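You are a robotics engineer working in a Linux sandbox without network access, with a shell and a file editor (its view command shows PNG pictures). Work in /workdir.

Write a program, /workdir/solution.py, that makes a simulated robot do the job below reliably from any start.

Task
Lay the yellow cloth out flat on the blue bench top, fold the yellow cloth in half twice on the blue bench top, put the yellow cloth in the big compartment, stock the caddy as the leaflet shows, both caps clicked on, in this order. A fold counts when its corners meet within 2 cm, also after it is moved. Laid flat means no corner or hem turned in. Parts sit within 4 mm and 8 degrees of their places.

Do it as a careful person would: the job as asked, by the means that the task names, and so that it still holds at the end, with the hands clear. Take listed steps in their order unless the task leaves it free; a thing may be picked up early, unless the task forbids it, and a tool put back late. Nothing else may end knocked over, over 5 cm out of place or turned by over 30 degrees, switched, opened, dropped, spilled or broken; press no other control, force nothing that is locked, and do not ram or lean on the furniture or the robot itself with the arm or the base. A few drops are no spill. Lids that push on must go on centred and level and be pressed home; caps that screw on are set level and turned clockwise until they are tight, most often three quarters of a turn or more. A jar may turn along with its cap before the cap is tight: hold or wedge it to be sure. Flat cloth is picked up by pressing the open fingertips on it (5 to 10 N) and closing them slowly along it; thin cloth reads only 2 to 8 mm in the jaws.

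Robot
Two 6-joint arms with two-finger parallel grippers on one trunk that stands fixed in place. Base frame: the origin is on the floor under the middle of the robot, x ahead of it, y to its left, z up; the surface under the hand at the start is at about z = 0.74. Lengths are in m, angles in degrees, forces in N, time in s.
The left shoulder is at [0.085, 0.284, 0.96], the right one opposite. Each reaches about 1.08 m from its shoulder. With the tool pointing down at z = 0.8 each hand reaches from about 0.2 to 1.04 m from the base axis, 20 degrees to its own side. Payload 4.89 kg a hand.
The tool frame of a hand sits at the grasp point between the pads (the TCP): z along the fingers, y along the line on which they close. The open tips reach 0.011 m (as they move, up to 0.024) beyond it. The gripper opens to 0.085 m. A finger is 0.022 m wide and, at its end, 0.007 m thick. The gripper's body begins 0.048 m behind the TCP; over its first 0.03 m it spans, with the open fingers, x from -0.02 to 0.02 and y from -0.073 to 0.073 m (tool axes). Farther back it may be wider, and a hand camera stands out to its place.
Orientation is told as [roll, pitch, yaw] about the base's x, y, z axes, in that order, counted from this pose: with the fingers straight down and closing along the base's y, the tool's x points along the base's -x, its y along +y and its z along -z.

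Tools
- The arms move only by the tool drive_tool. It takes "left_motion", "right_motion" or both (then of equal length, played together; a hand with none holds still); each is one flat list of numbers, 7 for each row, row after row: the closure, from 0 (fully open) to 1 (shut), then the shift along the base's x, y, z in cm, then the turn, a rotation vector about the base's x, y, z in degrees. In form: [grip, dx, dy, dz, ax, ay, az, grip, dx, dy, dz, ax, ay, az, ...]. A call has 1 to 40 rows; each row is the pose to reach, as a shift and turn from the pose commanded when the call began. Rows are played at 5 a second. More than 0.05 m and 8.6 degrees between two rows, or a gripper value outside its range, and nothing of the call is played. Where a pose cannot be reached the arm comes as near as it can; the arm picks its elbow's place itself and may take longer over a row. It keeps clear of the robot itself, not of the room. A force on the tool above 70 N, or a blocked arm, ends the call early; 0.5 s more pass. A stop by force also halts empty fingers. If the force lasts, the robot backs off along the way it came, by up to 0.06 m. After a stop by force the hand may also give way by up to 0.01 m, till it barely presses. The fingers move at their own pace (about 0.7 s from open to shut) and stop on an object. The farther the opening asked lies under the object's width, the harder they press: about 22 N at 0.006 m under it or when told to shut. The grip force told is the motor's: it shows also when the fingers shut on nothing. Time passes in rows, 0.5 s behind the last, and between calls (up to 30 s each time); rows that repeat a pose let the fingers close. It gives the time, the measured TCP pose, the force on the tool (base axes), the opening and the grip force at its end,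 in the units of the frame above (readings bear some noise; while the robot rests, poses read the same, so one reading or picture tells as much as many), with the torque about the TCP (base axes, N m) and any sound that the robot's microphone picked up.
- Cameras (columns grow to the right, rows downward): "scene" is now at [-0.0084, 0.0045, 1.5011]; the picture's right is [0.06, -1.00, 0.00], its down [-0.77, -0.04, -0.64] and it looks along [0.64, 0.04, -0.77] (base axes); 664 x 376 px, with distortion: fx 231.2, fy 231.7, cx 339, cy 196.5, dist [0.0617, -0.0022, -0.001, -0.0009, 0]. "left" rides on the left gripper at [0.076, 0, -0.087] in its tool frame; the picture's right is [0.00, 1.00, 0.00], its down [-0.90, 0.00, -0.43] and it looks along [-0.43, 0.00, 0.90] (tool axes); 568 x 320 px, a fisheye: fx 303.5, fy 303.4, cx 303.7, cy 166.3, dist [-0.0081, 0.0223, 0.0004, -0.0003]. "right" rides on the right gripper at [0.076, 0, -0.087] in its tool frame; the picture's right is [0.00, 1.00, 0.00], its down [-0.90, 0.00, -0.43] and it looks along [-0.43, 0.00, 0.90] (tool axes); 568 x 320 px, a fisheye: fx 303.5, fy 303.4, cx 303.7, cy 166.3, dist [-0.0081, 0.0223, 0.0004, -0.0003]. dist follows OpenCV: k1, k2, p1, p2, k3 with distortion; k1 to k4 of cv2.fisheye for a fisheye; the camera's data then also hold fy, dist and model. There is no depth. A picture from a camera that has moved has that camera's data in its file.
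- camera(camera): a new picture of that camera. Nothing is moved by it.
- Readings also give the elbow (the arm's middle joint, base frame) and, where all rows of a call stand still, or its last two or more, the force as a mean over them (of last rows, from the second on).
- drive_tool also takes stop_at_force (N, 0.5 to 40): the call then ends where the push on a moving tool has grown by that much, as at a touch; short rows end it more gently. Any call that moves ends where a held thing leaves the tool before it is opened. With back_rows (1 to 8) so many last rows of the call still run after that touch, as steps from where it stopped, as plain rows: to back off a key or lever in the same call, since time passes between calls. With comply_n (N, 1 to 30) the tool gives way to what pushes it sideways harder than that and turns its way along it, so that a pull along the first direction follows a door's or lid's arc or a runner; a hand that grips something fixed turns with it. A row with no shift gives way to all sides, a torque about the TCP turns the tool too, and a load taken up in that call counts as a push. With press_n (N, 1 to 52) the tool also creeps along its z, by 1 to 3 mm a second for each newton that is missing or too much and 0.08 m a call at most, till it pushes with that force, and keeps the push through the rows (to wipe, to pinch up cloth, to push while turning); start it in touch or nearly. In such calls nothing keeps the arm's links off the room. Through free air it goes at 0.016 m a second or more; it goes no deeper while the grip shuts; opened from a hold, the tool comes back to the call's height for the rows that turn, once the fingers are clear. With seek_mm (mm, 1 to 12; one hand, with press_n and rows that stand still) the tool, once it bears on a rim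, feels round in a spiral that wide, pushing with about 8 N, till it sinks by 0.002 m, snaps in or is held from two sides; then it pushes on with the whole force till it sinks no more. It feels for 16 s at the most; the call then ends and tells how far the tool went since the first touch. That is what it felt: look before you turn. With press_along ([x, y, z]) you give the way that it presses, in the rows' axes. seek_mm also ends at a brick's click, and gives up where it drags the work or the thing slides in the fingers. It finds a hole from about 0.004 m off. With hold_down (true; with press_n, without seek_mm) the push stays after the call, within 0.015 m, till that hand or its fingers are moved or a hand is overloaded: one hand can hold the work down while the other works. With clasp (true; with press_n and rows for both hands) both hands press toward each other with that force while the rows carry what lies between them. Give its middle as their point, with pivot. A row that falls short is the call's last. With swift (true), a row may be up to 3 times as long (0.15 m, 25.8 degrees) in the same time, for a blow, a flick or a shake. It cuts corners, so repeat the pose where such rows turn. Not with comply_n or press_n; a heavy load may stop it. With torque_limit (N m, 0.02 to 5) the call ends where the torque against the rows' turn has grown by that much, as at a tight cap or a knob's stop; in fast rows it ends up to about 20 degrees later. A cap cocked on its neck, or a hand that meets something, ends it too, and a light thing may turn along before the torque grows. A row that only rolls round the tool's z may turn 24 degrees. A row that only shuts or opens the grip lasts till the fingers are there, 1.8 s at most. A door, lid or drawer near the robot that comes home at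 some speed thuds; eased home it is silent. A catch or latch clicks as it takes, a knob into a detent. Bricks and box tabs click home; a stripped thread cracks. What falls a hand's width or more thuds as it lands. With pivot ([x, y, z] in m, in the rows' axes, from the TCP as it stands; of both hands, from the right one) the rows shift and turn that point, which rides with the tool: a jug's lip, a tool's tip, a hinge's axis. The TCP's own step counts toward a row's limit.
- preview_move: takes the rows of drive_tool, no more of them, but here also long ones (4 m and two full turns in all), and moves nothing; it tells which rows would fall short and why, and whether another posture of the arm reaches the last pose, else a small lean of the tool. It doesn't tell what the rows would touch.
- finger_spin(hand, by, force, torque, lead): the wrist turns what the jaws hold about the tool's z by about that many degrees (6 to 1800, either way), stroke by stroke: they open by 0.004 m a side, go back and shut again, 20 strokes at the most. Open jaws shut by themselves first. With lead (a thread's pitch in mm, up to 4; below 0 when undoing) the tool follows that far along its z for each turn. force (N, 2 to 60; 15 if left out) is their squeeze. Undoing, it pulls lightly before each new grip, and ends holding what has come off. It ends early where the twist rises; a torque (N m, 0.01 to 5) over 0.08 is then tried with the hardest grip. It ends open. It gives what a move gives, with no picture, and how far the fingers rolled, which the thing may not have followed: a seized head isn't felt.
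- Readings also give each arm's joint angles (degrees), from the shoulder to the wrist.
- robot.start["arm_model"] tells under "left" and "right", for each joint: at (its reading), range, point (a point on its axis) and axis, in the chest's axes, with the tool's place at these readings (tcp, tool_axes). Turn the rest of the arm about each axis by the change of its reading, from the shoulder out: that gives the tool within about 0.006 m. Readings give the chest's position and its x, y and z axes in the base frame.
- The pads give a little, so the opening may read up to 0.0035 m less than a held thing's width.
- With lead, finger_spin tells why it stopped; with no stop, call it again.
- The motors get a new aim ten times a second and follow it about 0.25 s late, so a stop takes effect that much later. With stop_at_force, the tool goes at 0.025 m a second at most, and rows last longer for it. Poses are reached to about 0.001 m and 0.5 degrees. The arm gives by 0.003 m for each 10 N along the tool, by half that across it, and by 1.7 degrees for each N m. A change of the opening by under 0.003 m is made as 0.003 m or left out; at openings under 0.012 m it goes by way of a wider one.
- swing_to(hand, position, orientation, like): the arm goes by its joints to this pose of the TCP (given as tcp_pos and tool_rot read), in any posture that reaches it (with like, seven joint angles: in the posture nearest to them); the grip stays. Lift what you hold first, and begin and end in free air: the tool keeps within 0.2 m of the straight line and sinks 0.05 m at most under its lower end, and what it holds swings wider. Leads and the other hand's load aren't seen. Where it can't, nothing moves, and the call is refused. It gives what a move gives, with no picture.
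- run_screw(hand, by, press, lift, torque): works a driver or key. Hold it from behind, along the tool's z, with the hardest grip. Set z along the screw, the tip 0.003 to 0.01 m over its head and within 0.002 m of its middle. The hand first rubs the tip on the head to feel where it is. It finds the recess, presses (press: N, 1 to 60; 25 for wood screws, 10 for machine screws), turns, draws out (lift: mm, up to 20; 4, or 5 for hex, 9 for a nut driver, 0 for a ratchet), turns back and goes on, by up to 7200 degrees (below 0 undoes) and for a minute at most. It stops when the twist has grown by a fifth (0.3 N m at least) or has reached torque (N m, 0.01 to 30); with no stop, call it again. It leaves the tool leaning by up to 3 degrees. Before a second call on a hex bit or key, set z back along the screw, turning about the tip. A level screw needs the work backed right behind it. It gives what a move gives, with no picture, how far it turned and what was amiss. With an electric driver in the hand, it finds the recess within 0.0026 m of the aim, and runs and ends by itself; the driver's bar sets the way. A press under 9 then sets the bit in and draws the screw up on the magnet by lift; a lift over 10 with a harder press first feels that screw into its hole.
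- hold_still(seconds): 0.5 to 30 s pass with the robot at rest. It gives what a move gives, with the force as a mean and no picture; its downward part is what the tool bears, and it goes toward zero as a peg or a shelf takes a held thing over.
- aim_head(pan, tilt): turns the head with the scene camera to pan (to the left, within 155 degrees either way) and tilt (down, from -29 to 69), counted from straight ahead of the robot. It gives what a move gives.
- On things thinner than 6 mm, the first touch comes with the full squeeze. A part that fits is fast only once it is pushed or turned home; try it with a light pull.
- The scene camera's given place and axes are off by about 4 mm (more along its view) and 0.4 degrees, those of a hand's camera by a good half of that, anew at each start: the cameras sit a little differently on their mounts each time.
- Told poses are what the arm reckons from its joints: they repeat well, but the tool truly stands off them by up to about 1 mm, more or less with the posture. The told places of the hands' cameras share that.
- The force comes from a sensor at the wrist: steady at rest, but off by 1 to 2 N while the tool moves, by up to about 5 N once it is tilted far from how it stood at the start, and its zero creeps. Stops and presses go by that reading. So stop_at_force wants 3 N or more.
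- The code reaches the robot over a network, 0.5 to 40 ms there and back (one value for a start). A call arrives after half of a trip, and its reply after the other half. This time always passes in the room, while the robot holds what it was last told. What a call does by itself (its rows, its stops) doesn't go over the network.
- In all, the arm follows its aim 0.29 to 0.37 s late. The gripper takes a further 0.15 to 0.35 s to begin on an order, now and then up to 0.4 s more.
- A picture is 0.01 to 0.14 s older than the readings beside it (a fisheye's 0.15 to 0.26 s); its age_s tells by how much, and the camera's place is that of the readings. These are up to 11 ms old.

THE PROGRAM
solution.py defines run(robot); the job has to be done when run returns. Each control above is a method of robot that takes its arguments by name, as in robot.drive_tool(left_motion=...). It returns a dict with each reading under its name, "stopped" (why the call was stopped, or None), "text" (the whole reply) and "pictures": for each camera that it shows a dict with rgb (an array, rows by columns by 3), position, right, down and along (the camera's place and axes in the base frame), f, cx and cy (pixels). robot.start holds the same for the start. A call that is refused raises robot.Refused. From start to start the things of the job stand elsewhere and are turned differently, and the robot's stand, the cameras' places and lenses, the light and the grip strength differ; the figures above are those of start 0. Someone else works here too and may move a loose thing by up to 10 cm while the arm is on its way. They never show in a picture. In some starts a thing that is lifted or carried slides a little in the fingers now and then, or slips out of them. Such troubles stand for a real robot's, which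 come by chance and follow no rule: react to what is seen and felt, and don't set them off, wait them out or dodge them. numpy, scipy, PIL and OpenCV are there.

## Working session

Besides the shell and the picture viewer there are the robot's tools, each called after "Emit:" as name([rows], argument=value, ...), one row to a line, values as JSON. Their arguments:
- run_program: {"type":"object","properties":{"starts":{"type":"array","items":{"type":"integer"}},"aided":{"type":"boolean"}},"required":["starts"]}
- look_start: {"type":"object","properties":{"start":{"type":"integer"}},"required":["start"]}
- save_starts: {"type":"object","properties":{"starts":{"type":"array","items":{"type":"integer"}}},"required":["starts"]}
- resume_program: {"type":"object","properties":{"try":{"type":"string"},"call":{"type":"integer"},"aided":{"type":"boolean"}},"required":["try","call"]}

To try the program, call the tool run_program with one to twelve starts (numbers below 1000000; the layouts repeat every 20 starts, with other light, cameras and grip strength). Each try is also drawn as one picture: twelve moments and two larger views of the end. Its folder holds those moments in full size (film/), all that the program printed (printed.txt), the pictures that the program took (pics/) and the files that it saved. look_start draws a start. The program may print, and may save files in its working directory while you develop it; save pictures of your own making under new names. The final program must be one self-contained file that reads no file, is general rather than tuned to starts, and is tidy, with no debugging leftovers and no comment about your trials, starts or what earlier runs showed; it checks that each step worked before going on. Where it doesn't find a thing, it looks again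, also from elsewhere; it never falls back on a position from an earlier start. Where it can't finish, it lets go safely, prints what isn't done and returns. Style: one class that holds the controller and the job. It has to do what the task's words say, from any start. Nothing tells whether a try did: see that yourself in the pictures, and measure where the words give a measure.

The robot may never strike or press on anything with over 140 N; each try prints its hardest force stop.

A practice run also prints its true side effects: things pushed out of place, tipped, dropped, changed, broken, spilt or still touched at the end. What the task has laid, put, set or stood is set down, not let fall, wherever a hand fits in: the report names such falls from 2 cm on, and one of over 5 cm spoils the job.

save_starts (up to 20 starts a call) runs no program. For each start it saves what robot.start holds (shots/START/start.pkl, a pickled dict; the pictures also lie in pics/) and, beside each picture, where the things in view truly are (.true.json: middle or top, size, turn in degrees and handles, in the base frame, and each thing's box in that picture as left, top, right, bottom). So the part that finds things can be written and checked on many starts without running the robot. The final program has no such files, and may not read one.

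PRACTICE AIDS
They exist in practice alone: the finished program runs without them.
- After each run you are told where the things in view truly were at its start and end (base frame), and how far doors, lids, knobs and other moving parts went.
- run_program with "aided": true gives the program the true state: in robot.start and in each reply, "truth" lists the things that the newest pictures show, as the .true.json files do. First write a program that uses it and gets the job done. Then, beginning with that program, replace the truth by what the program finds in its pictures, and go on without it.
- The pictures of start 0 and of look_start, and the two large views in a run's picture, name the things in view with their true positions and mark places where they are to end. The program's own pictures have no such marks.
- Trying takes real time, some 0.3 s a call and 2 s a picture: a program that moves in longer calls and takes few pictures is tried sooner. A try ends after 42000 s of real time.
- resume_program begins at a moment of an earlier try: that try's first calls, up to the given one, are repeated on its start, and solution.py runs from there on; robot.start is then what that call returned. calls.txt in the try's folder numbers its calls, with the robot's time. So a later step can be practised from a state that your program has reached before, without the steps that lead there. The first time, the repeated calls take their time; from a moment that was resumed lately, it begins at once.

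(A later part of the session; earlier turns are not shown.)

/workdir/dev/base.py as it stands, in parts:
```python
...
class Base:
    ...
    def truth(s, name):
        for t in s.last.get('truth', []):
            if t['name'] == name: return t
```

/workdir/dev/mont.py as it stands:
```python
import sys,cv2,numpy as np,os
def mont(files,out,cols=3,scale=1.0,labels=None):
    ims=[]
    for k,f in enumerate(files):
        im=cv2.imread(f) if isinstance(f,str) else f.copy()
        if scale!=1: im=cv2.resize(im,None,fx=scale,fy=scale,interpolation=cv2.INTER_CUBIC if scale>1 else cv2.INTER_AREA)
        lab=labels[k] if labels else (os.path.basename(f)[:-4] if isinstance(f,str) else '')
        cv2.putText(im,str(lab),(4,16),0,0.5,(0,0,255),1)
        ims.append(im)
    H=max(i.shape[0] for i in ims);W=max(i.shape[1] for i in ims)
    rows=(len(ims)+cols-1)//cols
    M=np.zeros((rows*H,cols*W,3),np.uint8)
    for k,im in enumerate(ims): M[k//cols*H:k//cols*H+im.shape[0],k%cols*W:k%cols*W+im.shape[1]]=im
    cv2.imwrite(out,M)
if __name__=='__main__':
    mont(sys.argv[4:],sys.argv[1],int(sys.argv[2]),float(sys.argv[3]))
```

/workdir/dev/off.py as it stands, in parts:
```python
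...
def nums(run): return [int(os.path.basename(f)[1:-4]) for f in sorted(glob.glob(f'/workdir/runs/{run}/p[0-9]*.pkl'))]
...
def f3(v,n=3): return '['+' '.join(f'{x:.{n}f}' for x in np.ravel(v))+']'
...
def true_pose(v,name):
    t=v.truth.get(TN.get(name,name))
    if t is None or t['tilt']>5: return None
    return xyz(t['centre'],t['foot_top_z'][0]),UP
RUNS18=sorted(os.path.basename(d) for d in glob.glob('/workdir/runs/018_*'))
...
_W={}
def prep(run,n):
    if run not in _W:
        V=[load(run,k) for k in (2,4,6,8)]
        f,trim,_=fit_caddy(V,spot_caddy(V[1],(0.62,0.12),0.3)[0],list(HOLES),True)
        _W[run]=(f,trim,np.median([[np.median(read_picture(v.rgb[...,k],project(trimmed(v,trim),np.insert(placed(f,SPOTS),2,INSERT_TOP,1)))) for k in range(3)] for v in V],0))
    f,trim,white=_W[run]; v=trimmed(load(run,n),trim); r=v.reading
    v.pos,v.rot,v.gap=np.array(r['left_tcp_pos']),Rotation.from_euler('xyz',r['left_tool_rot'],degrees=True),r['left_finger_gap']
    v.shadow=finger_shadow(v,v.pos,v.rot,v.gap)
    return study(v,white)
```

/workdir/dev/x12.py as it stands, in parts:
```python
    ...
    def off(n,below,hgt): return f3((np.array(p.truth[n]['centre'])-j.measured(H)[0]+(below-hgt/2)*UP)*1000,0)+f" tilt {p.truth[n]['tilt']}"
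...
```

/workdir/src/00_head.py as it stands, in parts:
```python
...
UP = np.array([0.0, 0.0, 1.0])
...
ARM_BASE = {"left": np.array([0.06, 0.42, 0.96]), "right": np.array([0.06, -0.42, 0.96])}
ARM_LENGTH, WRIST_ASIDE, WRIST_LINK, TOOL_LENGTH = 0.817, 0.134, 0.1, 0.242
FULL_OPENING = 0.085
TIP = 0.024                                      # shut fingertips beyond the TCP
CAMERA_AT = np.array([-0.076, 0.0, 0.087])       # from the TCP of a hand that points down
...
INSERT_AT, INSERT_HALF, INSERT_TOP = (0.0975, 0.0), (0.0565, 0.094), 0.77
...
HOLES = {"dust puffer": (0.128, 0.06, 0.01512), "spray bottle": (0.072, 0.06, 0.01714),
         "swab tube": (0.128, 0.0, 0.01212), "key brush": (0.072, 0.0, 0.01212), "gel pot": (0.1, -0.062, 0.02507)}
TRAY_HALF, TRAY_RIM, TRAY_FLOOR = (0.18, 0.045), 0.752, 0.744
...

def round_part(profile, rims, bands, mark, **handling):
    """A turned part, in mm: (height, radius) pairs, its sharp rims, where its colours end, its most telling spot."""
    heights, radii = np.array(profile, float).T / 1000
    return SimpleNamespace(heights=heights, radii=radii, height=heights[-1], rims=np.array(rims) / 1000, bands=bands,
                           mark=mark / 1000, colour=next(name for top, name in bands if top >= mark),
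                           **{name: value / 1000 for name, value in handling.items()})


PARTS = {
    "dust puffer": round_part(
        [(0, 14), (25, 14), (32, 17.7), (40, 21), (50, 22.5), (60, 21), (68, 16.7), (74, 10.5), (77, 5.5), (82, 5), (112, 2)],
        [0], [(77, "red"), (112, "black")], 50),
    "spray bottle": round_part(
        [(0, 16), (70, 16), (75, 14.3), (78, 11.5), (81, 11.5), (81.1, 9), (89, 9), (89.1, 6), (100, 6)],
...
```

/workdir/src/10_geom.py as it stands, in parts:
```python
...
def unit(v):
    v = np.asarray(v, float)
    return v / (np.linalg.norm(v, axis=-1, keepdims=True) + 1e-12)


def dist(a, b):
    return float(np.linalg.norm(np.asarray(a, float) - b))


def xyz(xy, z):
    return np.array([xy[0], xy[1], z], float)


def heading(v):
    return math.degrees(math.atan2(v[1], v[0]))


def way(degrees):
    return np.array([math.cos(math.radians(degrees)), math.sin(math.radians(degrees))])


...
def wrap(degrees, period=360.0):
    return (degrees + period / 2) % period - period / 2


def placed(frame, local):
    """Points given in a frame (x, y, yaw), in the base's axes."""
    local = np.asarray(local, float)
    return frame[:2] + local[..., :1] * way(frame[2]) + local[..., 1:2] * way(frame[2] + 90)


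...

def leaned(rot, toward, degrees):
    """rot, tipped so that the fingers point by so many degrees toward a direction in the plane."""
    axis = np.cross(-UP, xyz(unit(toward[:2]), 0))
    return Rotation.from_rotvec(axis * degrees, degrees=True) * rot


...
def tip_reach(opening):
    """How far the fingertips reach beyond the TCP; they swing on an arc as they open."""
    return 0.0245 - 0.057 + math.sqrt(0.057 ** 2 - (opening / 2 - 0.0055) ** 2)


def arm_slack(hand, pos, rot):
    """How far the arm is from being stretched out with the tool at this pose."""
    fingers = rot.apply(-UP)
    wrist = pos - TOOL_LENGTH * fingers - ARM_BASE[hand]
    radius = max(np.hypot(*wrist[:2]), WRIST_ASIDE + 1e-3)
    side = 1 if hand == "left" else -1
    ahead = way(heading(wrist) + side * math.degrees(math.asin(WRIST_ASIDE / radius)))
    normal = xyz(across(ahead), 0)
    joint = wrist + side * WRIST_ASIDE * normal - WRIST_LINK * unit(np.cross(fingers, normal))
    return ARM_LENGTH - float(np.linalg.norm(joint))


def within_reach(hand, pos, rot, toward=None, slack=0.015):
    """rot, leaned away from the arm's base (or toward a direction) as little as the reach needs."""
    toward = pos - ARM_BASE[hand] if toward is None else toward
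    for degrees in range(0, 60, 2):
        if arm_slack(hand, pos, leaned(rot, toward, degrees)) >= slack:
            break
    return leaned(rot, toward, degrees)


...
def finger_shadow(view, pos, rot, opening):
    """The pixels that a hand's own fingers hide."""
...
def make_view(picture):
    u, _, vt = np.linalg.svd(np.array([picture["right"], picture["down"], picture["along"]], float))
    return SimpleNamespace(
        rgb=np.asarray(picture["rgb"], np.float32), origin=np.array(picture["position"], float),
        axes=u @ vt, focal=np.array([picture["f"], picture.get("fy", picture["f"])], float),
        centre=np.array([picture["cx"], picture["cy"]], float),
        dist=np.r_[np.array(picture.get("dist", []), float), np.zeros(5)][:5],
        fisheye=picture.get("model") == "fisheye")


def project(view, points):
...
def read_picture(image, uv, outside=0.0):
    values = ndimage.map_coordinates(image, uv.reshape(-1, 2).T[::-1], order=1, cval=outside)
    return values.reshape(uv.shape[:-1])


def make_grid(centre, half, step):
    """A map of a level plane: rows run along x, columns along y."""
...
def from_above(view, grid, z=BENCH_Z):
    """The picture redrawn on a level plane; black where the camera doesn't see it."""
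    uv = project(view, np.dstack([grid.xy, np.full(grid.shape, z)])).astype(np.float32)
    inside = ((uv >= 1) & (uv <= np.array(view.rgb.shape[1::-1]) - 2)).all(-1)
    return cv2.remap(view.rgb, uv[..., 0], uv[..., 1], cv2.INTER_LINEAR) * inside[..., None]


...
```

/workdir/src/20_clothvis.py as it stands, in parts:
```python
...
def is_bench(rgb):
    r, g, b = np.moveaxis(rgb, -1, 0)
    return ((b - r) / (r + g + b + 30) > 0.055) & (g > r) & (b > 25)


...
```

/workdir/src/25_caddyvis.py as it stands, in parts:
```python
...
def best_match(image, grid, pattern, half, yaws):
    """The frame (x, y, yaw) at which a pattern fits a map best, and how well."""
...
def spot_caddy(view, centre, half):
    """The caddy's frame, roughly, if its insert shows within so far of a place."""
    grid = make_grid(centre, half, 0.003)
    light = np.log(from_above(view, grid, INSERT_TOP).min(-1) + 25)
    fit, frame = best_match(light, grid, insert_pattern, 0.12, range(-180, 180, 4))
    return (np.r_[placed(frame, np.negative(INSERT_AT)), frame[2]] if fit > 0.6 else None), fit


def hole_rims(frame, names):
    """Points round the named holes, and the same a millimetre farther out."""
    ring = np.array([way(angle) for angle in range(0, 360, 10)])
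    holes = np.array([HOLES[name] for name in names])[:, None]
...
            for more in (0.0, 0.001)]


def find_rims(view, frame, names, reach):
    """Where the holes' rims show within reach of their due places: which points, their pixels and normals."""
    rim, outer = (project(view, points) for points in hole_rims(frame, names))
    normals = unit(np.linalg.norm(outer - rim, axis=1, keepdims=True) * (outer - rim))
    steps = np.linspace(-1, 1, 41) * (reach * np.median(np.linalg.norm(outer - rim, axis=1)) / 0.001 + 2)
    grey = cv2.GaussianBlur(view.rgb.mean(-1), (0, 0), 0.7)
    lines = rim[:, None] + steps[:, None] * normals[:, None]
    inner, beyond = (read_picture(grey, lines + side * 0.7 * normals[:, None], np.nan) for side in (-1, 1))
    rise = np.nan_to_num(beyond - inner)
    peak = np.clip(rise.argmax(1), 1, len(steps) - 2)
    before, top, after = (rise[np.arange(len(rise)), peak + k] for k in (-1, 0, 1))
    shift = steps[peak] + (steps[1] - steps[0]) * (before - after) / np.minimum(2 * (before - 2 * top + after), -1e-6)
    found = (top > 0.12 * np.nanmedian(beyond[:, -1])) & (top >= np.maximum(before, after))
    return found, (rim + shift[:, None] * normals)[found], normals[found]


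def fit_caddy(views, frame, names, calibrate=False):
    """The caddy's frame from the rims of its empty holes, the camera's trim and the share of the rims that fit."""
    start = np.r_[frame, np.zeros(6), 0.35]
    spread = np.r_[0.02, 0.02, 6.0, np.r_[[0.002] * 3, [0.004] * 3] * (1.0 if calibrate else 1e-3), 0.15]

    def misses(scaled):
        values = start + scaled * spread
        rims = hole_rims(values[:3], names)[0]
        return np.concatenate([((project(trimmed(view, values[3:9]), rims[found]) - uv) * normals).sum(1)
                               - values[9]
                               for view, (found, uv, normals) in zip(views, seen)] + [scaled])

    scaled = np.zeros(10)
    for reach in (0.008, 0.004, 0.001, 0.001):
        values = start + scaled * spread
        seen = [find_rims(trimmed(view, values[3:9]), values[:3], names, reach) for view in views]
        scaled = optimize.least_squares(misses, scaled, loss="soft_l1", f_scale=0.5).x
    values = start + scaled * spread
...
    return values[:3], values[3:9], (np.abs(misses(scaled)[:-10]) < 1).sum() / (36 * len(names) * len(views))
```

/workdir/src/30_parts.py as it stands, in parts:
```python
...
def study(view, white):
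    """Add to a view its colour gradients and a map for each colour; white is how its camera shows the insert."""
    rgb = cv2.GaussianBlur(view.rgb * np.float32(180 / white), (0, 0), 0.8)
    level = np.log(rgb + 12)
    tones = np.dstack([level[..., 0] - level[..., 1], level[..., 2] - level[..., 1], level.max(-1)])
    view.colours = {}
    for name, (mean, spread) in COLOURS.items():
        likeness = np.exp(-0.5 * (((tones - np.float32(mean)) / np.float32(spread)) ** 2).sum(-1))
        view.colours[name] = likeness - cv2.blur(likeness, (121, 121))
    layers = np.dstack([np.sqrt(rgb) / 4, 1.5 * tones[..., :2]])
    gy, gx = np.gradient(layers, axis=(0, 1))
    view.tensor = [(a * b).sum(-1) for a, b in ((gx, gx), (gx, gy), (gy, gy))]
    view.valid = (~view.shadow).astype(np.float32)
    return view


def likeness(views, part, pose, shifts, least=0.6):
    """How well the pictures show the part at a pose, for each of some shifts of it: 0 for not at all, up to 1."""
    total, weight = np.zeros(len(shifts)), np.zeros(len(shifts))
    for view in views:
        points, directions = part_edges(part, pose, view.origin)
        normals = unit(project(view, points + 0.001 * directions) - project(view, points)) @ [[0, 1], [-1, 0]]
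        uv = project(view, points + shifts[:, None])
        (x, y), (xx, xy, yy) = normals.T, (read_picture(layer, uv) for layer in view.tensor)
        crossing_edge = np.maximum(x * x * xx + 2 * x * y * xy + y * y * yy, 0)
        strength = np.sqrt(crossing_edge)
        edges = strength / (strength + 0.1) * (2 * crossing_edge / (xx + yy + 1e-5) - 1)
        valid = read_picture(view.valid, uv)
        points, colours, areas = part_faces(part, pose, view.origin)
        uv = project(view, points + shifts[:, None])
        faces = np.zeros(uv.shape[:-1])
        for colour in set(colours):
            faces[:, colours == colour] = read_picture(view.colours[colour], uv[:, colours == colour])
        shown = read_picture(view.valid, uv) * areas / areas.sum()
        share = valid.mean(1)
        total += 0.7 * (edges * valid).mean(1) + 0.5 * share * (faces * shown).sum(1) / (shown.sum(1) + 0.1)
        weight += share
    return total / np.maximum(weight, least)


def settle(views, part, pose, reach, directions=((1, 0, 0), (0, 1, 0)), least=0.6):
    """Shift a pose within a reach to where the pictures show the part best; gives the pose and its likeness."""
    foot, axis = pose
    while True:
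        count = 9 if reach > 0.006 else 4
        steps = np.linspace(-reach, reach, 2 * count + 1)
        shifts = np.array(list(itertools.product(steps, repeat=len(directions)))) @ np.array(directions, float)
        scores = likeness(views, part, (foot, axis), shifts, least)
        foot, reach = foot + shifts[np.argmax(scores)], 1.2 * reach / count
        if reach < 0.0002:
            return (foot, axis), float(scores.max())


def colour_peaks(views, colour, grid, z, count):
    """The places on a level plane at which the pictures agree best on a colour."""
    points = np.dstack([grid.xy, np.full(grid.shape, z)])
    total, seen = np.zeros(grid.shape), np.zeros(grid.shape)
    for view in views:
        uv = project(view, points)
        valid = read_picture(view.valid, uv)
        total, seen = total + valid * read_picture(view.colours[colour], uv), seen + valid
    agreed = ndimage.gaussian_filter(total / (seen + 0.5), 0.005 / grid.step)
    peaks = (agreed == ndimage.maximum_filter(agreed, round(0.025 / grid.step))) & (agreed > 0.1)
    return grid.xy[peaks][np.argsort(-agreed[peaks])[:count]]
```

```bash
cd /workdir; cat > tmp/a.py <<'E'
exec(open('/workdir/dev/off.py').read())
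import time
run='018_start34'; V=[prep(run,n) for n in (10,12,14,16)]
tray=np.array(V[0].truth['stock tray']['centre'][:2]); grid=make_grid(tray,(0.16,0.42),0.003); part=PARTS['gel pot']
print(true_pose(V[-1],'gel pot'),colour_peaks(V,part.colour,grid,0.742+part.mark,4))
R={}
for run in RUNS18:
    for n in nums(run)[8:-2]:
        v=prep(run,n)
        best=None
        for name,part in PARTS.items():
            T=true_pose(v,name)
            if T is None: continue
            d=dist(T[0][:2],v.pos[:2])
            if d<0.004 and (best is None or T[0][2]>best[2][0][2]): best=(name,part,T)
        if best is None: continue
        name,part,T=best; w=2*part.radii.max()
        incaddy=dist(T[0][:2],placed(_W[run][0],INSERT_AT))<0.085
        kind='carried' if v.gap<w+0.002 else 'placed' if incaddy else 'hover' if v.pos[2]-T[0][2]>part.height+0.03 else 'pregrasp'
        start=(T[0]+np.r_[np.random.uniform(-.004,.004,2),0],UP)
        ps,sc=settle([v],part,start,0.009)
        e=v.rot.inv().apply(ps[0]-(v.pos if kind=='carried' else T[0]))[:2]*1000
        if kind=='carried':
            p3,s3=settle([v],part,(xyz(v.pos,T[0][2]+0.002),UP),0.006,[v.rot.apply([1,0,0]),UP]); e=np.r_[e,v.rot.inv().apply(p3[0]-v.pos)[0]*1000,(p3[0][2]-T[0][2])*1000]
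        R.setdefault((kind,name),[]).append(np.r_[sc,e])
for k in sorted(R):
    x=np.array(R[k]); print(k,len(x),'min %.2f'%x[:,0].min(),'mean',f3(x.mean(0),2),'sd',f3(x.std(0),2),'max',f3(np.abs(x[:,1:]).max(0),1))
E
python3 tmp/a.py
```

```text
(array([ 0.468, -0.046,  0.744]), array([0., 0., 1.])) [[ 0.4505 -0.0335]]
('carried', 'dust puffer') 14 min 0.43 mean [0.51 0.36 0.22 3.05 -5.61] sd [0.06 0.87 1.01 1.23 1.14] max [2.0 2.1 4.4 6.3]
('carried', 'gel pot') 12 min 0.46 mean [0.49 0.33 0.44 1.67 -2.53] sd [0.02 0.70 0.56 0.84 0.65] max [1.5 1.3 3.1 3.7]
('carried', 'key brush') 11 min 0.29 mean [0.36 -0.01 0.60 1.04 -2.15] sd [0.04 0.80 0.85 1.19 1.83] max [1.3 1.9 3.8 6.3]
('carried', 'spray bottle') 12 min 0.28 mean [0.36 1.58 0.19 3.11 -3.25] sd [0.04 1.14 0.81 2.86 1.82] max [3.3 2.2 7.2 5.9]
('carried', 'spray cap') 12 min 0.51 mean [0.59 -0.11 0.78 2.22 -3.55] sd [0.05 0.91 0.93 1.56 1.43] max [1.9 1.7 5.1 6.1]
('carried', 'swab tube') 12 min 0.31 mean [0.42 0.08 0.51 1.90 -2.52] sd [0.04 1.04 0.70 1.50 2.21] max [2.1 1.2 4.4 4.7]
('carried', 'tube cap') 12 min 0.44 mean [0.59 0.01 0.51 1.72 -2.64] sd [0.08 0.73 0.65 0.66 1.37] max [1.6 1.7 2.8 6.3]
('hover', 'dust puffer') 15 min 0.74 mean [0.77 -0.07 0.50] sd [0.03 0.81 0.76] max [1.6 1.6]
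('hover', 'gel pot') 12 min 0.48 mean [0.56 0.06 0.16] sd [0.04 1.06 0.62] max [1.8 1.4]
('hover', 'key brush') 11 min 0.43 mean [0.57 -0.35 0.49] sd [0.06 0.94 0.67] max [1.5 1.8]
('hover', 'spray bottle') 12 min 0.51 mean [0.57 -0.60 0.04] sd [0.03 0.91 0.55] max [2.7 1.3]
('hover', 'spray cap') 12 min 0.44 mean [0.68 -0.25 -0.11] sd [0.12 0.78 0.90] max [1.2 1.5]
('hover', 'swab tube') 12 min 0.54 mean [0.61 -0.40 0.18] sd [0.04 1.21 0.69] max [2.8 1.3]
('hover', 'tube cap') 12 min 0.28 mean [0.66 -0.18 0.17] sd [0.16 0.94 0.59] max [1.6 1.5]
('placed', 'dust puffer') 13 min 0.56 mean [0.74 -0.45 0.28] sd [0.06 0.84 0.83] max [2.1 2.3]
('placed', 'gel pot') 12 min 0.45 mean [0.51 0.37 0.37] sd [0.03 1.23 0.67] max [2.7 1.7]
('placed', 'key brush') 11 min 0.48 mean [0.55 -0.06 0.02] sd [0.03 0.97 0.69] max [2.0 1.5]
('placed', 'spray bottle') 12 min 0.46 mean [0.50 0.06 0.41] sd [0.03 1.01 0.55] max [1.9 1.2]
('placed', 'spray cap') 12 min 0.72 mean [0.77 0.60 0.58] sd [0.03 0.87 0.80] max [2.5 2.0]
('placed', 'swab tube') 12 min 0.33 mean [0.47 0.07 0.42] sd [0.05 0.82 0.74] max [2.0 1.9]
('placed', 'tube cap') 11 min 0.76 mean [0.80 0.37 0.67] sd [0.03 0.81 0.56] max [1.8 1.9]
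('pregrasp', 'dust puffer') 16 min 0.35 mean [0.52 0.08 0.59] sd [0.08 0.73 0.78] max [1.4 1.6]
('pregrasp', 'gel pot') 12 min 0.45 mean [0.50 0.32 0.31] sd [0.03 0.72 0.64] max [1.6 1.8]
('pregrasp', 'key brush') 11 min 0.35 mean [0.42 0.29 0.65] sd [0.05 1.19 0.53] max [2.9 1.6]
('pregrasp', 'spray bottle') 12 min 0.31 mean [0.36 0.60 0.23] sd [0.04 1.06 0.72] max [2.3 1.6]
('pregrasp', 'spray cap') 12 min 0.40 mean [0.58 -0.06 0.17] sd [0.12 0.80 0.78] max [1.3 1.6]
('pregrasp', 'swab tube') 12 min 0.39 mean [0.44 0.24 0.41] sd [0.03 1.00 0.61] max [2.1 1.3]
('pregrasp', 'tube cap') 12 min 0.22 mean [0.52 0.26 0.41] sd [0.18 1.17 0.59] max [2.1 1.7]
```

```bash
cd /workdir; ls src
```

```text
00_head.py
10_geom.py
20_clothvis.py
25_caddyvis.py
30_parts.py
40_motion.py
50_cloth.py
90_main.py
```

```bash
cd /workdir; grep -H "RES" runs/018_*/log.txt | grep -v "RES cap" | cut -c10-190; for r in $(grep -l "RES lost" runs/018_*/log.txt); do echo $r; grep -B3 -A5 -m1 "res grasp dust" $r | cut -c1-230; done
```

```text
start21/log.txt:RES down high swab tube [21.0] [0.1 -0.1 -0.5] [-1 -0 -0] tilt 0
start21/log.txt:RES seek [0.0 -0.1 1.7] swab tube: [548 -20 788] z[0.748, 0.827] tilt 1 yaw -86.0 [0 -0 0] tilt 1
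start21/log.txt:RES down high key brush [21.0] [0.8 0.8 0.9] [-0 -0 -1] tilt 0
start21/log.txt:RES seek [-0.4 0.3 1.4] key brush: [552 34 790] z[0.748, 0.831] tilt 0 yaw -66.0 [0 0 1] tilt 0
start22/log.txt:RES carried spray cap True clear 0 16 0 0.022 off [0 1 -1] tilt 1
start22/log.txt:RES skip key brush: [568 425 752] z[0.736, 0.768] tilt 88 yaw 151.0
start24/log.txt:RES lost dust puffer: [657 -43 804] z[0.748, 0.86] tilt 0 yaw -42.0
start24/log.txt:RES carried dust puffer True clear 16 16 0 0.0409 off [-0 -0 -45] tilt 0
start24/log.txt:RES carried spray cap True clear 0 16 0 0.0223 off [-0 -0 0] tilt 0
start26/log.txt:RES carried dust puffer False clear 15 16 0 0.0384 off [10 8 -20] tilt 0
start26/log.txt:RES lost dust puffer: [428 249 800] z[0.744, 0.856] tilt 0 yaw -90.0
start26/log.txt:RES carried spray bottle True clear 16 15 60 0.0304 off [1 1 -3] tilt 0
start27/log.txt:RES carried dust puffer False clear 9 16 0 0.048 off [1 -1 -20] tilt 2
start27/log.txt:RES lost dust puffer: [472 141 800] z[0.744, 0.856] tilt 0 yaw -95.0
start27/log.txt:RES carried dust puffer False clear 9 16 0 0.0379 off [0 -1 -20] tilt 0
start27/log.txt:RES lost dust puffer: [472 140 800] z[0.744, 0.856] tilt 0 yaw -95.0
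start27/log.txt:RES lost dust puffer: [714 -19 804] z[0.748, 0.86] tilt 0 yaw -155.0
start27/log.txt:RES down high spray bottle [21.0] [-0.2 0.7 -0.1] [0 -2 -0] tilt 0
start27/log.txt:RES seek [0.1 0.7 1.4] spray bottle: [709 36 798] z[0.748, 0.848] tilt 0 yaw 172.0 [0 -1 0] tilt 0
start27/log.txt:RES carried spray cap True clear 0 16 0 0.0221 off [-1 -1 0] tilt 0
start27/log.txt:RES down high key brush [21.0] [0.7 -0.1 0.4] [0 -1 0] tilt 0
start27/log.txt:RES seek [0.3 -0.5 0.8] key brush: [647 35 790] z[0.748, 0.831] tilt 1 yaw -11.0 [0 -1 1] tilt 1
start27/log.txt:RES down high swab tube cap [8.0] [0.1 0.5 1.4] [-0 -1 1] tilt 0
start27/log.txt:RES seek [-2.2 0.0 8.9] swab tube cap: [658 -25 835] z[0.827, 0.843] tilt 0 yaw 140.0 [-0 -1 0] tilt 0
start27/log.txt:RES placed swab tube cap: [686 18 782] z[0.765, 0.799] tilt 90 yaw -96.0
start28/log.txt:RES carried spray cap True clear 0 16 0 0.0216 off [0 -1 -2] tilt 1
start28/log.txt:RES carried swab tube cap True clear 2 15 -50 0.0245 off [-0 -0 -1] tilt 0
start30/log.txt:RES carried spray cap True clear 0 16 0 0.022 off [-1 -1 -1] tilt 0
start30/log.txt:RES down high swab tube [21.0] [-0.3 0.8 1.5] [1 -1 1] tilt 0
start30/log.txt:RES seek [-0.2 -0.7 1.9] swab tube: [561 69 788] z[0.748, 0.828] tilt 1 yaw -180.0 [1 -1 0] tilt 1
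start31/log.txt:RES carried dust puffer True clear 15 16 0 0.0406 off [0 -1 -2] tilt 4
start31/log.txt:RES carried spray cap True clear 1 16 0 0.0218 off [-0 0 0] tilt 0
start31/log.txt:RES carried swab tube cap True clear 1 15 40 0.0238 off [-0 0 0] tilt 0
start34/log.txt:RES carried spray cap True clear 0 16 0 0.0224 off [-0 -1 0] tilt 0
start34/log.txt:RES down high swab tube [20.0] [-1.0 0.1 -0.2] [1 0 0] tilt 0
start34/log.txt:RES seek [1.9 -1.5 5.7] swab tube: [636 -42 788] z[0.748, 0.828] tilt 3 yaw 169.0 [0 -0 2] tilt 3
start34/log.txt:RES placed swab tube: [634 -43 787] z[0.748, 0.827] tilt 0 yaw 167.0
start34/log.txt:RES placed swab tube cap: [636 -45 826] z[0.818, 0.834] tilt 0 yaw 130.0
runs/018_start24/log.txt
#19 t28.1  L[0.4181 0.1418 0.8103][-0 0 -40] F[0.3 -0.8 0.6] g56.3/0 
#20 camera left 
#21 t29.6  L[0.4182 0.1416 0.8109][-0 0 -40] F[0.2 -0.4 2.2] g38.9/11 
res grasp dust puffer clear 15 -40 True 0.0389 11.1 dust puffer: [418 142 800] z[0.744, 0.856] tilt 0 yaw -90.0
#22 t30.8  L[0.4176 0.1418 0.8306][-0 0 -40] F[0.2 0.0 -0.5] g38.9/11 
#23 t34.0 travel L[0.6573 -0.0437 0.8591][0 0 0] F[0.3 -0.2 0.2] g38.9/11 
#24 camera left 
res carried dust puffer True clear 15 16 0 0.0389 off [-0 -0 -1] tilt 0
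#25 t35.2  L[0.6574 -0.0435 0.8590][0 0 0] F[-0.1 -0.2 0.2] g56.3/0 
runs/018_start26/log.txt
#19 t30.5  L[0.4180 0.2415 0.8106][0 0 40] F[0.2 -0.3 0.4] g56.4/0 
#20 camera left 
#21 t32.9  L[0.4180 0.2415 0.8109][0 0 40] F[0.4 -0.5 3.0] g40.4/4 
res grasp dust puffer clear 15 40 True 0.0404 4.3 dust puffer: [418 241 800] z[0.744, 0.856] tilt 0 yaw -90.0
#22 t34.2  L[0.4178 0.2415 0.8303][0 0 40] F[-0.1 -0.5 -0.8] g38.4/0 STOP stopped in row 3 (left hand): the held thing left the tool; the commanded pose is now the  stopped in row 3 (left hand): the held thing left the tool; the c
#23 camera left 
RES carried dust puffer False clear 15 16 0 0.0384 off [10 8 -20] tilt 0
#24 t35.5  L[0.4179 0.2415 0.8303][0 0 40] F[-0.1 -0.3 -0.6] g56.4/0 
#25 t37.0  L[0.4176 0.2416 0.9699][0 0 40] F[-0.2 -0.4 0.0] g56.4/0 
runs/018_start27/log.txt
#19 t29.0  L[0.4681 0.1416 0.8106][0 0 70] F[0.1 -0.3 1.1] g56.4/0 
#20 camera left 
#21 t31.1  L[0.4681 0.1416 0.8101][0 0 70] F[0.2 0.3 1.1] g42.7/1 STOP stopped in row 1 (left hand): the held thing left the tool; the commanded pose is now the  stopped in row 1 (left hand): the held thing left the tool; the comm
res grasp dust puffer clear 9 70 True 0.0427 0.9 dust puffer: [468 142 800] z[0.744, 0.856] tilt 0 yaw -90.0
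#22 t32.4  L[0.4681 0.1417 0.8306][-0 0 70] F[-0.2 0.1 0.2] g48.0/2 STOP stopped in row 3 (left hand): the held thing left the tool; the commanded pose is now the  stopped in row 3 (left hand): the held thing left the tool; the co
#23 camera left 
RES carried dust puffer False clear 9 16 0 0.048 off [1 -1 -20] tilt 2
#24 t33.8  L[0.4682 0.1417 0.8306][-0 0 70] F[-0.1 0.3 0.1] g56.4/0 
#25 t35.2  L[0.4680 0.1417 0.9704][-0 0 70] F[0.7 -0.2 -0.1] g56.4/0 
```

```bash
cd /workdir; grep -h "RES cap" runs/018_*/log.txt | cut -c1-90 | sort | awk '{$1="";print}' | cut -c1-62 | sort | uniq -c | sort -rn | head -12
python3 - <<'E'
s=open('src/00_head.py').read()
a=s.index('def round_part')
s=s[:a]+'''def round_part(profile, rims, bands, mark, grip, squeeze=6, lean=0):
    """A turned part, in mm: (height, radius) pairs, its sharp rims, where its colours end, its most telling spot,
    the height at which it is held with how far the fingers reach past that, and how they squeeze and lean."""
    heights, radii = np.array(profile, float).T / 1000
    return SimpleNamespace(
        heights=heights, radii=radii, height=heights[-1], rims=np.array(rims) / 1000, bands=bands,
        mark=mark / 1000, colour=next(name for top, name in bands if top >= mark),
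        grip=grip[0] / 1000, depth=grip[1] / 1000, width=2 * np.interp(grip[0] / 1000, heights, radii),
        squeeze=squeeze / 1000, lean=lean)


# In the leaflet's order.
PARTS = {
    "dust puffer": round_part(
        [(0, 14), (25, 14), (32, 17.7), (40, 21), (50, 22.5), (60, 21), (68, 16.7), (74, 10.5), (77, 5.5), (82, 5), (112, 2)],
        [0], [(77, "red"), (112, "black")], mark=50, grip=(50, 14), squeeze=9, lean=28),
    "spray bottle": round_part(
        [(0, 16), (70, 16), (75, 14.3), (78, 11.5), (81, 11.5), (81.1, 9), (89, 9), (89.1, 6), (100, 6)],
        [0], [(78, "sky"), (100, "white")], mark=88, grip=(54, 10)),
    "spray cap": round_part([(0, 11), (24, 11)], [0, 24], [(24, "blue")], mark=15, grip=(18, 11)),
    "swab tube": round_part([(0, 11), (70, 11), (70.1, 9.7), (79, 9.7)], [0], [(79, "white")], mark=72, grip=(52, 10)),
    "key brush": round_part(
        [(0, 10.7), (48, 10.7), (49, 10), (60, 10), (76, 13), (81, 11.5), (83, 8)],
        [0], [(48, "green"), (59, "steel"), (83, "brown")], mark=74, grip=(42, 11)),
    "tube cap": round_part([(0, 12), (16, 12)], [0, 16], [(16, "purple")], mark=11, grip=(11, 7)),
    "gel pot": round_part(
        [(0, 24), (30, 24), (30.1, 25), (44, 25)], [0, 30.1, 44], [(30, "steel"), (44, "orange")], mark=40, grip=(36, 7)),
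}
CAP_SEATS = {"spray cap": ("spray bottle", 0.081), "tube cap": ("swab tube", 0.071)}
'''
s=s.replace('''TIP = 0.024 ''','''TIP = 0.024 ''')
open('src/00_head.py','w').write(s)

s=open('src/10_geom.py').read()
s=s.replace('''def leaned(rot''','''def pitched(degrees):
    return Rotation.from_euler("y", degrees, degrees=True)


def yaw_of(rot):
    return wrap(heading(rot.apply([0, 1, 0])) - 90)


def rectangle(half, step=0.004):
    """Points round a rectangle about the origin."""
    corners = np.array([(1, 1), (-1, 1), (-1, -1), (1, -1), (1, 1)]) * half
    return np.vstack([np.linspace(a, b, round(dist(a, b) / step), endpoint=False) for a, b in zip(corners, corners[1:])])


def at_height(points, z):
    return np.insert(np.asarray(points, float), 2, z, -1)


def leaned(rot''')
s=s.replace('''def arm_slack(''','''def hand_boxes(opening):
    """Boxes (low corner, high corner) that cover a hand that points down, from its TCP."""
    half, tip = opening / 2, -tip_reach(opening)
    boxes = [(0.011, half + 0.008, 0.0, 0.005), (0.011, half + 0.016, 0.005, 0.035), (0.02, half + 0.028, 0.035, 0.048),
             (0.02, min(half + 0.045, 0.073), 0.048, 0.062), (0.02, 0.073, 0.062, 0.098), (0.045, 0.073, 0.098, 0.13),
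             (0.05, 0.05, 0.13, 0.33)]
    camera = (-0.105, -0.03, 0.061), (-0.04, 0.03, 0.125)
    return np.array([((-x, -y, tip + low), (x, y, tip + high)) for x, y, low, high in boxes] + [camera])


def hand_points(pos, rot, opening, count=2):
    shares = np.array(list(itertools.product(np.linspace(0, 1, count), repeat=3)))
    return pos + rot.apply(np.vstack([low + shares * (high - low) for low, high in hand_boxes(opening)]))


def hand_clearance(points, pos, rot, opening):
    """How far a hand keeps from some points."""
    local, boxes = rot.inv().apply(points - pos)[:, None], hand_boxes(opening)
    return float(np.linalg.norm(np.maximum(np.maximum(boxes[:, 0] - local, local - boxes[:, 1]), 0), axis=-1).min())


def arm_heading(hand, wrist):
    """The direction of the plane in which the arm stands when its wrist is at this place."""
    wrist = wrist - ARM_BASE[hand]
    aside = math.asin(WRIST_ASIDE / max(np.hypot(*wrist[:2]), WRIST_ASIDE))
    return heading(wrist) + SIDE[hand] * math.degrees(aside)


def arm_slack(''')
a=s.index('    wrist = pos - TOOL_LENGTH'); b=s.index('def within_reach')
s=s[:a]+'''    wrist = pos - TOOL_LENGTH * fingers
    normal = xyz(way(arm_heading(hand, wrist) + 90), 0)
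    joint = wrist + SIDE[hand] * WRIST_ASIDE * normal - WRIST_LINK * unit(np.cross(fingers, normal))
    return ARM_LENGTH - dist(joint, ARM_BASE[hand])


'''+s[b:]
open('src/10_geom.py','w').write(s)
s=open('src/00_head.py').read()
s=s.replace('UP = np','SIDE = {"left": 1, "right": -1}\nUP = np')
open('src/00_head.py','w').write(s)

s=open('src/25_caddyvis.py').read()
s=s.replace('''    return (np.r_[placed(frame, np.negative(INSERT_AT)), frame[2]] if fit > 0.6 else None), fit
''','''    return np.r_[placed(frame, np.negative(INSERT_AT)), frame[2]] if fit > 0.55 else None


def insert_colour(view, frame):
    """The colour in which a picture shows the bare middle line of the insert."""
    uv = project(view, at_height(placed(frame, [(0.1, w) for w in np.arange(-0.03, 0.08, 0.005)]), INSERT_TOP))
    return np.array([np.median(read_picture(view.rgb[..., k], uv)) for k in range(3)])


def tray_pattern(u, w):
    outside = np.maximum(np.abs(u) - TRAY_HALF[0], np.abs(w) - TRAY_HALF[1])
    return outside > 0, np.abs(outside) < 0.014


def spot_tray(views, centre):
    """The tray's frame, from where the bench's blue ends in several pictures."""
    frame = np.r_[centre, 0]
    for half, step, turns in ((0.42, 0.004, range(0, 180, 3)), (0.2, 0.001, np.arange(-2, 2.1, 0.5))):
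        grid = make_grid(frame[:2], half, step)
        points = at_height(grid.xy, TRAY_RIM - 0.002)
        seen = [read_picture(view.valid, project(view, points)) for view in views]
        blue = sum(share * is_bench(from_above(view, grid, TRAY_RIM - 0.002)) for view, share in zip(views, seen))
        fit, frame = best_match((blue + 0.05) / (sum(seen) + 0.1), grid, tray_pattern, 0.2, frame[2] + np.array(turns))
    return frame if fit > 0.5 else None
''')
s=s.replace('''    return [np.insert(placed(frame, holes[..., :2] + (holes[..., 2:] + more) * ring).reshape(-1, 2), 2, INSERT_TOP, 1)''','''    return [at_height(placed(frame, holes[..., :2] + (holes[..., 2:] + more) * ring).reshape(-1, 2), INSERT_TOP)''')
s=s.replace("normals = unit(np.linalg.norm(outer - rim, axis=1, keepdims=True) * (outer - rim))","normals = unit(outer - rim)")
s=s.replace("found = (top > 0.12 * np.nanmedian(beyond[:, -1])) & (top >= np.maximum(before, after))","found = (top > 0.12 * beyond[:, -1]) & (top >= np.maximum(before, after)) & (read_picture(view.valid, rim) > 0.5)")
s=s.replace("def fit_caddy(views, frame, names, calibrate=False):","def fit_caddy(views, frame, names, reach, calibrate=False):").replace("for reach in (0.008, 0.004, 0.001, 0.001):","for reach in (reach, reach / 2, 0.001, 0.001):")
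s=s.replace("    fit_caddy.res = misses(scaled)[:-10]; fit_caddy.seen = seen\n","")
open('src/25_caddyvis.py','w').write(s)

s=open('src/30_parts.py').read()
s=s.replace("    view.valid = (~view.shadow).astype(np.float32)\n","")
s=s.replace("def likeness(views, part, pose, shifts, least=0.6):","def likeness(views, part, pose, shifts, floor=0.0):")
s=s.replace("valid = read_picture(view.valid, uv)\n        points, colours","valid = read_picture(view.valid, uv)[:, points[:, 2] > floor]\n        edges = edges[:, points[:, 2] > floor]\n        points, colours")
s=s.replace("shown = read_picture(view.valid, uv) * areas / areas.sum()","shown = read_picture(view.valid, uv) * (points[:, 2] > floor) * areas / areas.sum()")
s=s.replace("return total / np.maximum(weight, least)","return total / np.maximum(weight, min(0.6 * len(views), 1.5))")
s=s.replace("(0, 1, 0)), least=0.6):","(0, 1, 0)), floor=0.0):").replace("shifts, least)","shifts, floor)")
s=s.replace("    points = np.dstack([grid.xy, np.full(grid.shape, z)])\n    total","    points = at_height(grid.xy, z)\n    total")
s+='''

def lying_pose(part, mark, yaw, floor):
    """The pose of a part that lies with its top toward a direction and its most telling spot over a place."""
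    rise = math.atan(max(0.0, ((part.radii - part.radii[0]) / np.maximum(part.heights, 0.02)).max()))
    axis = xyz(way(yaw) * math.cos(rise), math.sin(rise))
    return xyz(mark - part.mark * axis[:2], floor + part.radii[0] * math.cos(rise)), axis


def settle_lying(views, part, mark, floor):
    """The best pose of a part that lies near a place, and its likeness."""
    yaw = 0.0
    for turns, along, aside in ((range(0, 360, 15), np.arange(-0.06, 0.013, 0.004), np.arange(-0.006, 0.007, 0.003)),
                                (np.arange(-12, 13, 2), np.arange(-0.004, 0.005, 0.002), np.arange(-0.006, 0.007, 0.001))):
        fits = []
        for turn in turns:
            shifts = placed(np.r_[0, 0, yaw + turn], list(itertools.product(-along, aside)))
            scores = likeness(views, part, lying_pose(part, mark, yaw + turn, floor), at_height(shifts, 0))
            fits.append((scores.max(), yaw + turn, *(mark + shifts[np.argmax(scores)])))
        _, yaw, *mark = max(fits)
    return settle(views, part, lying_pose(part, mark, yaw, floor), 0.002)
'''
open('src/30_parts.py','w').write(s)
s=open('src/10_geom.py').read()
s=s.replace('''        fisheye=picture.get("model") == "fisheye")''','''        fisheye=picture.get("model") == "fisheye", valid=np.ones(np.shape(picture["rgb"])[:2], np.float32))''')
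s=s.replace("project(view, np.dstack([grid.xy, np.full(grid.shape, z)]))","project(view, at_height(grid.xy, z))")
open('src/10_geom.py','w').write(s)
s=open('dev/off.py').read()
s=s.replace("spot_caddy(V[1],(0.62,0.12),0.3)[0],list(HOLES),True)","spot_caddy(V[1],(0.62,0.12),0.3),list(HOLES),0.008,True)").replace("v.shadow=finger_shadow(v,v.pos,v.rot,v.gap)","v.valid=np.float32(~finger_shadow(v,v.pos,v.rot,v.gap))")
open('dev/off.py','w').write(s)
E
cat > tmp/a.py <<'E'
exec(open('/workdir/dev/off.py').read())
import time
for run in RUNS18:
    V=[prep(run,n) for n in (10,12,14,16)]; t0=time.time()
    t=V[0].truth['stock tray']; tray=np.array(t['centre'][:2]); fr=spot_tray(V,tray+[0.1,0.05]); t1=time.time()
    grid=make_grid((0.6,0.1),(0.4,0.6),0.003); out=[]
    for name in ('spray bottle','swab tube','key brush'):
        part=PARTS[name]; T=true_pose(V[-1],name); R=[]
        for p in colour_peaks(V,part.colour,grid,0.742+part.mark,5):
            ps,sc=settle(V,part,(xyz(p,0.742),UP),0.006+part.width/3); R.append((sc,ps[0]))
        good=[(s,p) for s,p in R if T is not None and dist(p[:2],T[0][:2])<0.006]; bad=[s for s,p in R if T is None or dist(p[:2],T[0][:2])>=0.006]
        out.append(name[-6:]+(f' {good[0][0]:.2f}({dist(good[0][1][:2],T[0][:2])*1000:.1f})' if good else ' MISS     ')+f'/{max(bad+[0]):.2f}')
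    print(run[-2:],None if fr is None else f3(np.r_[(fr[:2]-tray)*1000,wrap(fr[2]-t['yaw'],180)],1),' | '.join(out),f'{t1-t0:.1f} {time.time()-t1:.1f}')
    if run.endswith('22') or run.endswith('21'):
      for name in PARTS:
        part=PARTS[name]; t0=time.time()
        for p in colour_peaks(V,part.colour,grid,0.742+part.width/2,2):
            ps,sc=settle_lying(V,part,p,0.74); print('   lying',name,f3(p),f3(ps[0]+ps[1]*part.height/2),'%.0f'%heading(ps[1]),'%.2f'%sc,'%.1f s'%(time.time()-t0))
      if run.endswith('22'): print(V[-1].truth['key brush'])
E
python3 tmp/a.py
```

```text
      2  cap swab tube cap [None, None, 'snap', None] 0.8587 0.8567 [-
      1  cap swab tube cap [None, None, None, None] 0.8501 0.8502 [-8 
      1  cap swab tube cap [None, None, 'snap', None] 0.8592 0.8576 [-
      1  cap swab tube cap [None, None, 'snap', None] 0.8587 0.8566 [-
      1  cap swab tube cap [None, None, 'snap', None] 0.8585 0.8567 [-
      1  cap swab tube cap [None, None, 'snap', None] 0.8584 0.8564 [-
      1  cap swab tube cap [None, None, 'snap', None] 0.858 0.8563 [-5
      1  cap swab tube cap [None, 'snap', None, None] 0.8591 0.8573 [-
      1  cap swab tube cap [None, 'snap', None, None] 0.8588 0.8571 [-
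      1  cap swab tube cap [None, 'snap', None, None] 0.8587 0.857 [-6
      1  cap swab tube cap ['snap', None, None, None] 0.858 0.8575 [-8
      1  cap spray cap [None, None, 'snap', None] 0.8773 0.8757 [-6 5 
21 [-2.5 0.5 0.5] bottle 0.51(0.8)/0.08 | b tube 0.64(1.7)/0.17 |  brush 0.63(1.8)/0.10 1.2 2.1
   lying dust puffer [0.384 0.144] [0.396 0.178 0.763] 69 0.31 1.9 s
   lying spray bottle [0.798 0.683] [0.831 0.719 0.756] -129 0.20 1.4 s
   lying spray bottle [0.549 0.699] [0.552 0.732 0.756] -103 0.11 2.9 s
   lying spray cap [0.309 0.224] [0.309 0.222 0.751] 90 0.50 0.8 s
   lying swab tube [0.807 0.699] [0.832 0.712 0.751] -137 0.23 1.1 s
   lying swab tube [0.552 0.699] [0.553 0.727 0.751] -90 0.29 2.1 s
   lying key brush [0.423 0.338] [0.412 0.327 0.752] 62 0.25 1.4 s
   lying key brush [0.435 0.371] [0.412 0.327 0.752] 62 0.25 2.6 s
   lying tube cap [0.396 0.033] [0.395 0.033 0.752] 118 0.61 0.7 s
   lying gel pot [0.375 -0.051] [0.398 -0.069 0.765] 123 0.34 1.5 s
   lying gel pot [0.402 -0.048] [0.402 -0.065 0.765] 138 0.33 2.9 s
22 [-0.5 0.5 0.0] bottle 0.47(0.8)/0.18 | b tube 0.64(1.1)/0.24 |  brush MISS     /0.23 1.1 2.7
   lying dust puffer [0.522 0.242] [0.521 0.237 0.763] -114 0.29 1.7 s
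   lying spray bottle [0.663 0.057] [0.711 0.032 0.756] 165 0.23 1.2 s
   lying spray bottle [0.630 0.060] [0.642 0.018 0.756] 115 0.20 2.4 s
   lying spray cap [0.495 0.399] [0.495 0.397 0.751] -107 0.49 0.6 s
   lying swab tube [0.633 0.057] [0.664 0.045 0.751] 178 0.42 0.9 s
   lying swab tube [0.669 0.054] [0.664 0.045 0.751] 178 0.42 2.2 s
   lying key brush [0.585 0.456] [0.569 0.425 0.752] 60 0.52 1.5 s
   lying tube cap [0.495 0.162] [0.496 0.161 0.752] 13 0.56 0.7 s
   lying gel pot [0.513 0.042] [0.529 0.025 0.765] 108 0.35 1.0 s
   lying gel pot [0.537 0.045] [0.536 0.032 0.765] 138 0.32 2.0 s
{'name': 'key brush', 'centre': [0.569, 0.424, 0.752], 'size': [0.026, 0.026, 0.083], 'yaw': 151.0, 'tilt': 89, 'foot_top_z': [0.735, 0.769]}
23 [-0.5 -0.5 0.0] bottle 0.44(0.7)/0.12 | b tube 0.58(0.8)/0.31 |  brush 0.64(1.1)/0.16 0.8 1.8
24 [-1.5 0.5 0.0] bottle 0.53(1.0)/0.12 | b tube 0.59(1.0)/0.27 |  brush 0.68(1.5)/0.11 0.8 2.4
26 [-0.5 0.5 0.0] bottle 0.42(1.3)/0.10 | b tube 0.58(0.9)/0.27 |  brush 0.62(1.2)/0.12 1.2 3.0
27 [-0.5 2.5 0.0] bottle MISS     /0.17 | b tube 0.52(2.7)/0.23 |  brush 0.59(2.0)/0.15 1.0 2.7
28 [-0.5 0.5 0.0] bottle 0.61(1.2)/0.12 | b tube 0.66(1.0)/0.31 |  brush 0.65(1.1)/0.06 1.0 2.2
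30 [-0.5 2.5 0.0] bottle 0.48(2.2)/0.12 | b tube 0.57(1.5)/0.25 |  brush 0.59(1.5)/0.15 0.8 1.9
31 [-0.5 -0.5 -0.5] bottle 0.50(0.9)/0.23 | b tube 0.56(1.1)/0.20 |  brush 0.67(0.9)/0.10 0.8 2.6
32 [-0.5 -0.5 0.5] bottle 0.52(0.8)/0.22 | b tube 0.58(1.1)/0.27 |  brush 0.62(1.1)/0.06 1.2 2.2
34 [-0.5 0.5 0.0] bottle 0.53(1.0)/0.11 | b tube MISS     /0.27 |  brush 0.56(1.5)/0.12 1.2 2.7
37 [-0.5 -0.5 -0.5] bottle MISS     /0.12 | b tube 0.57(0.3)/0.24 |  brush 0.59(0.5)/0.10 1.1 2.0
```

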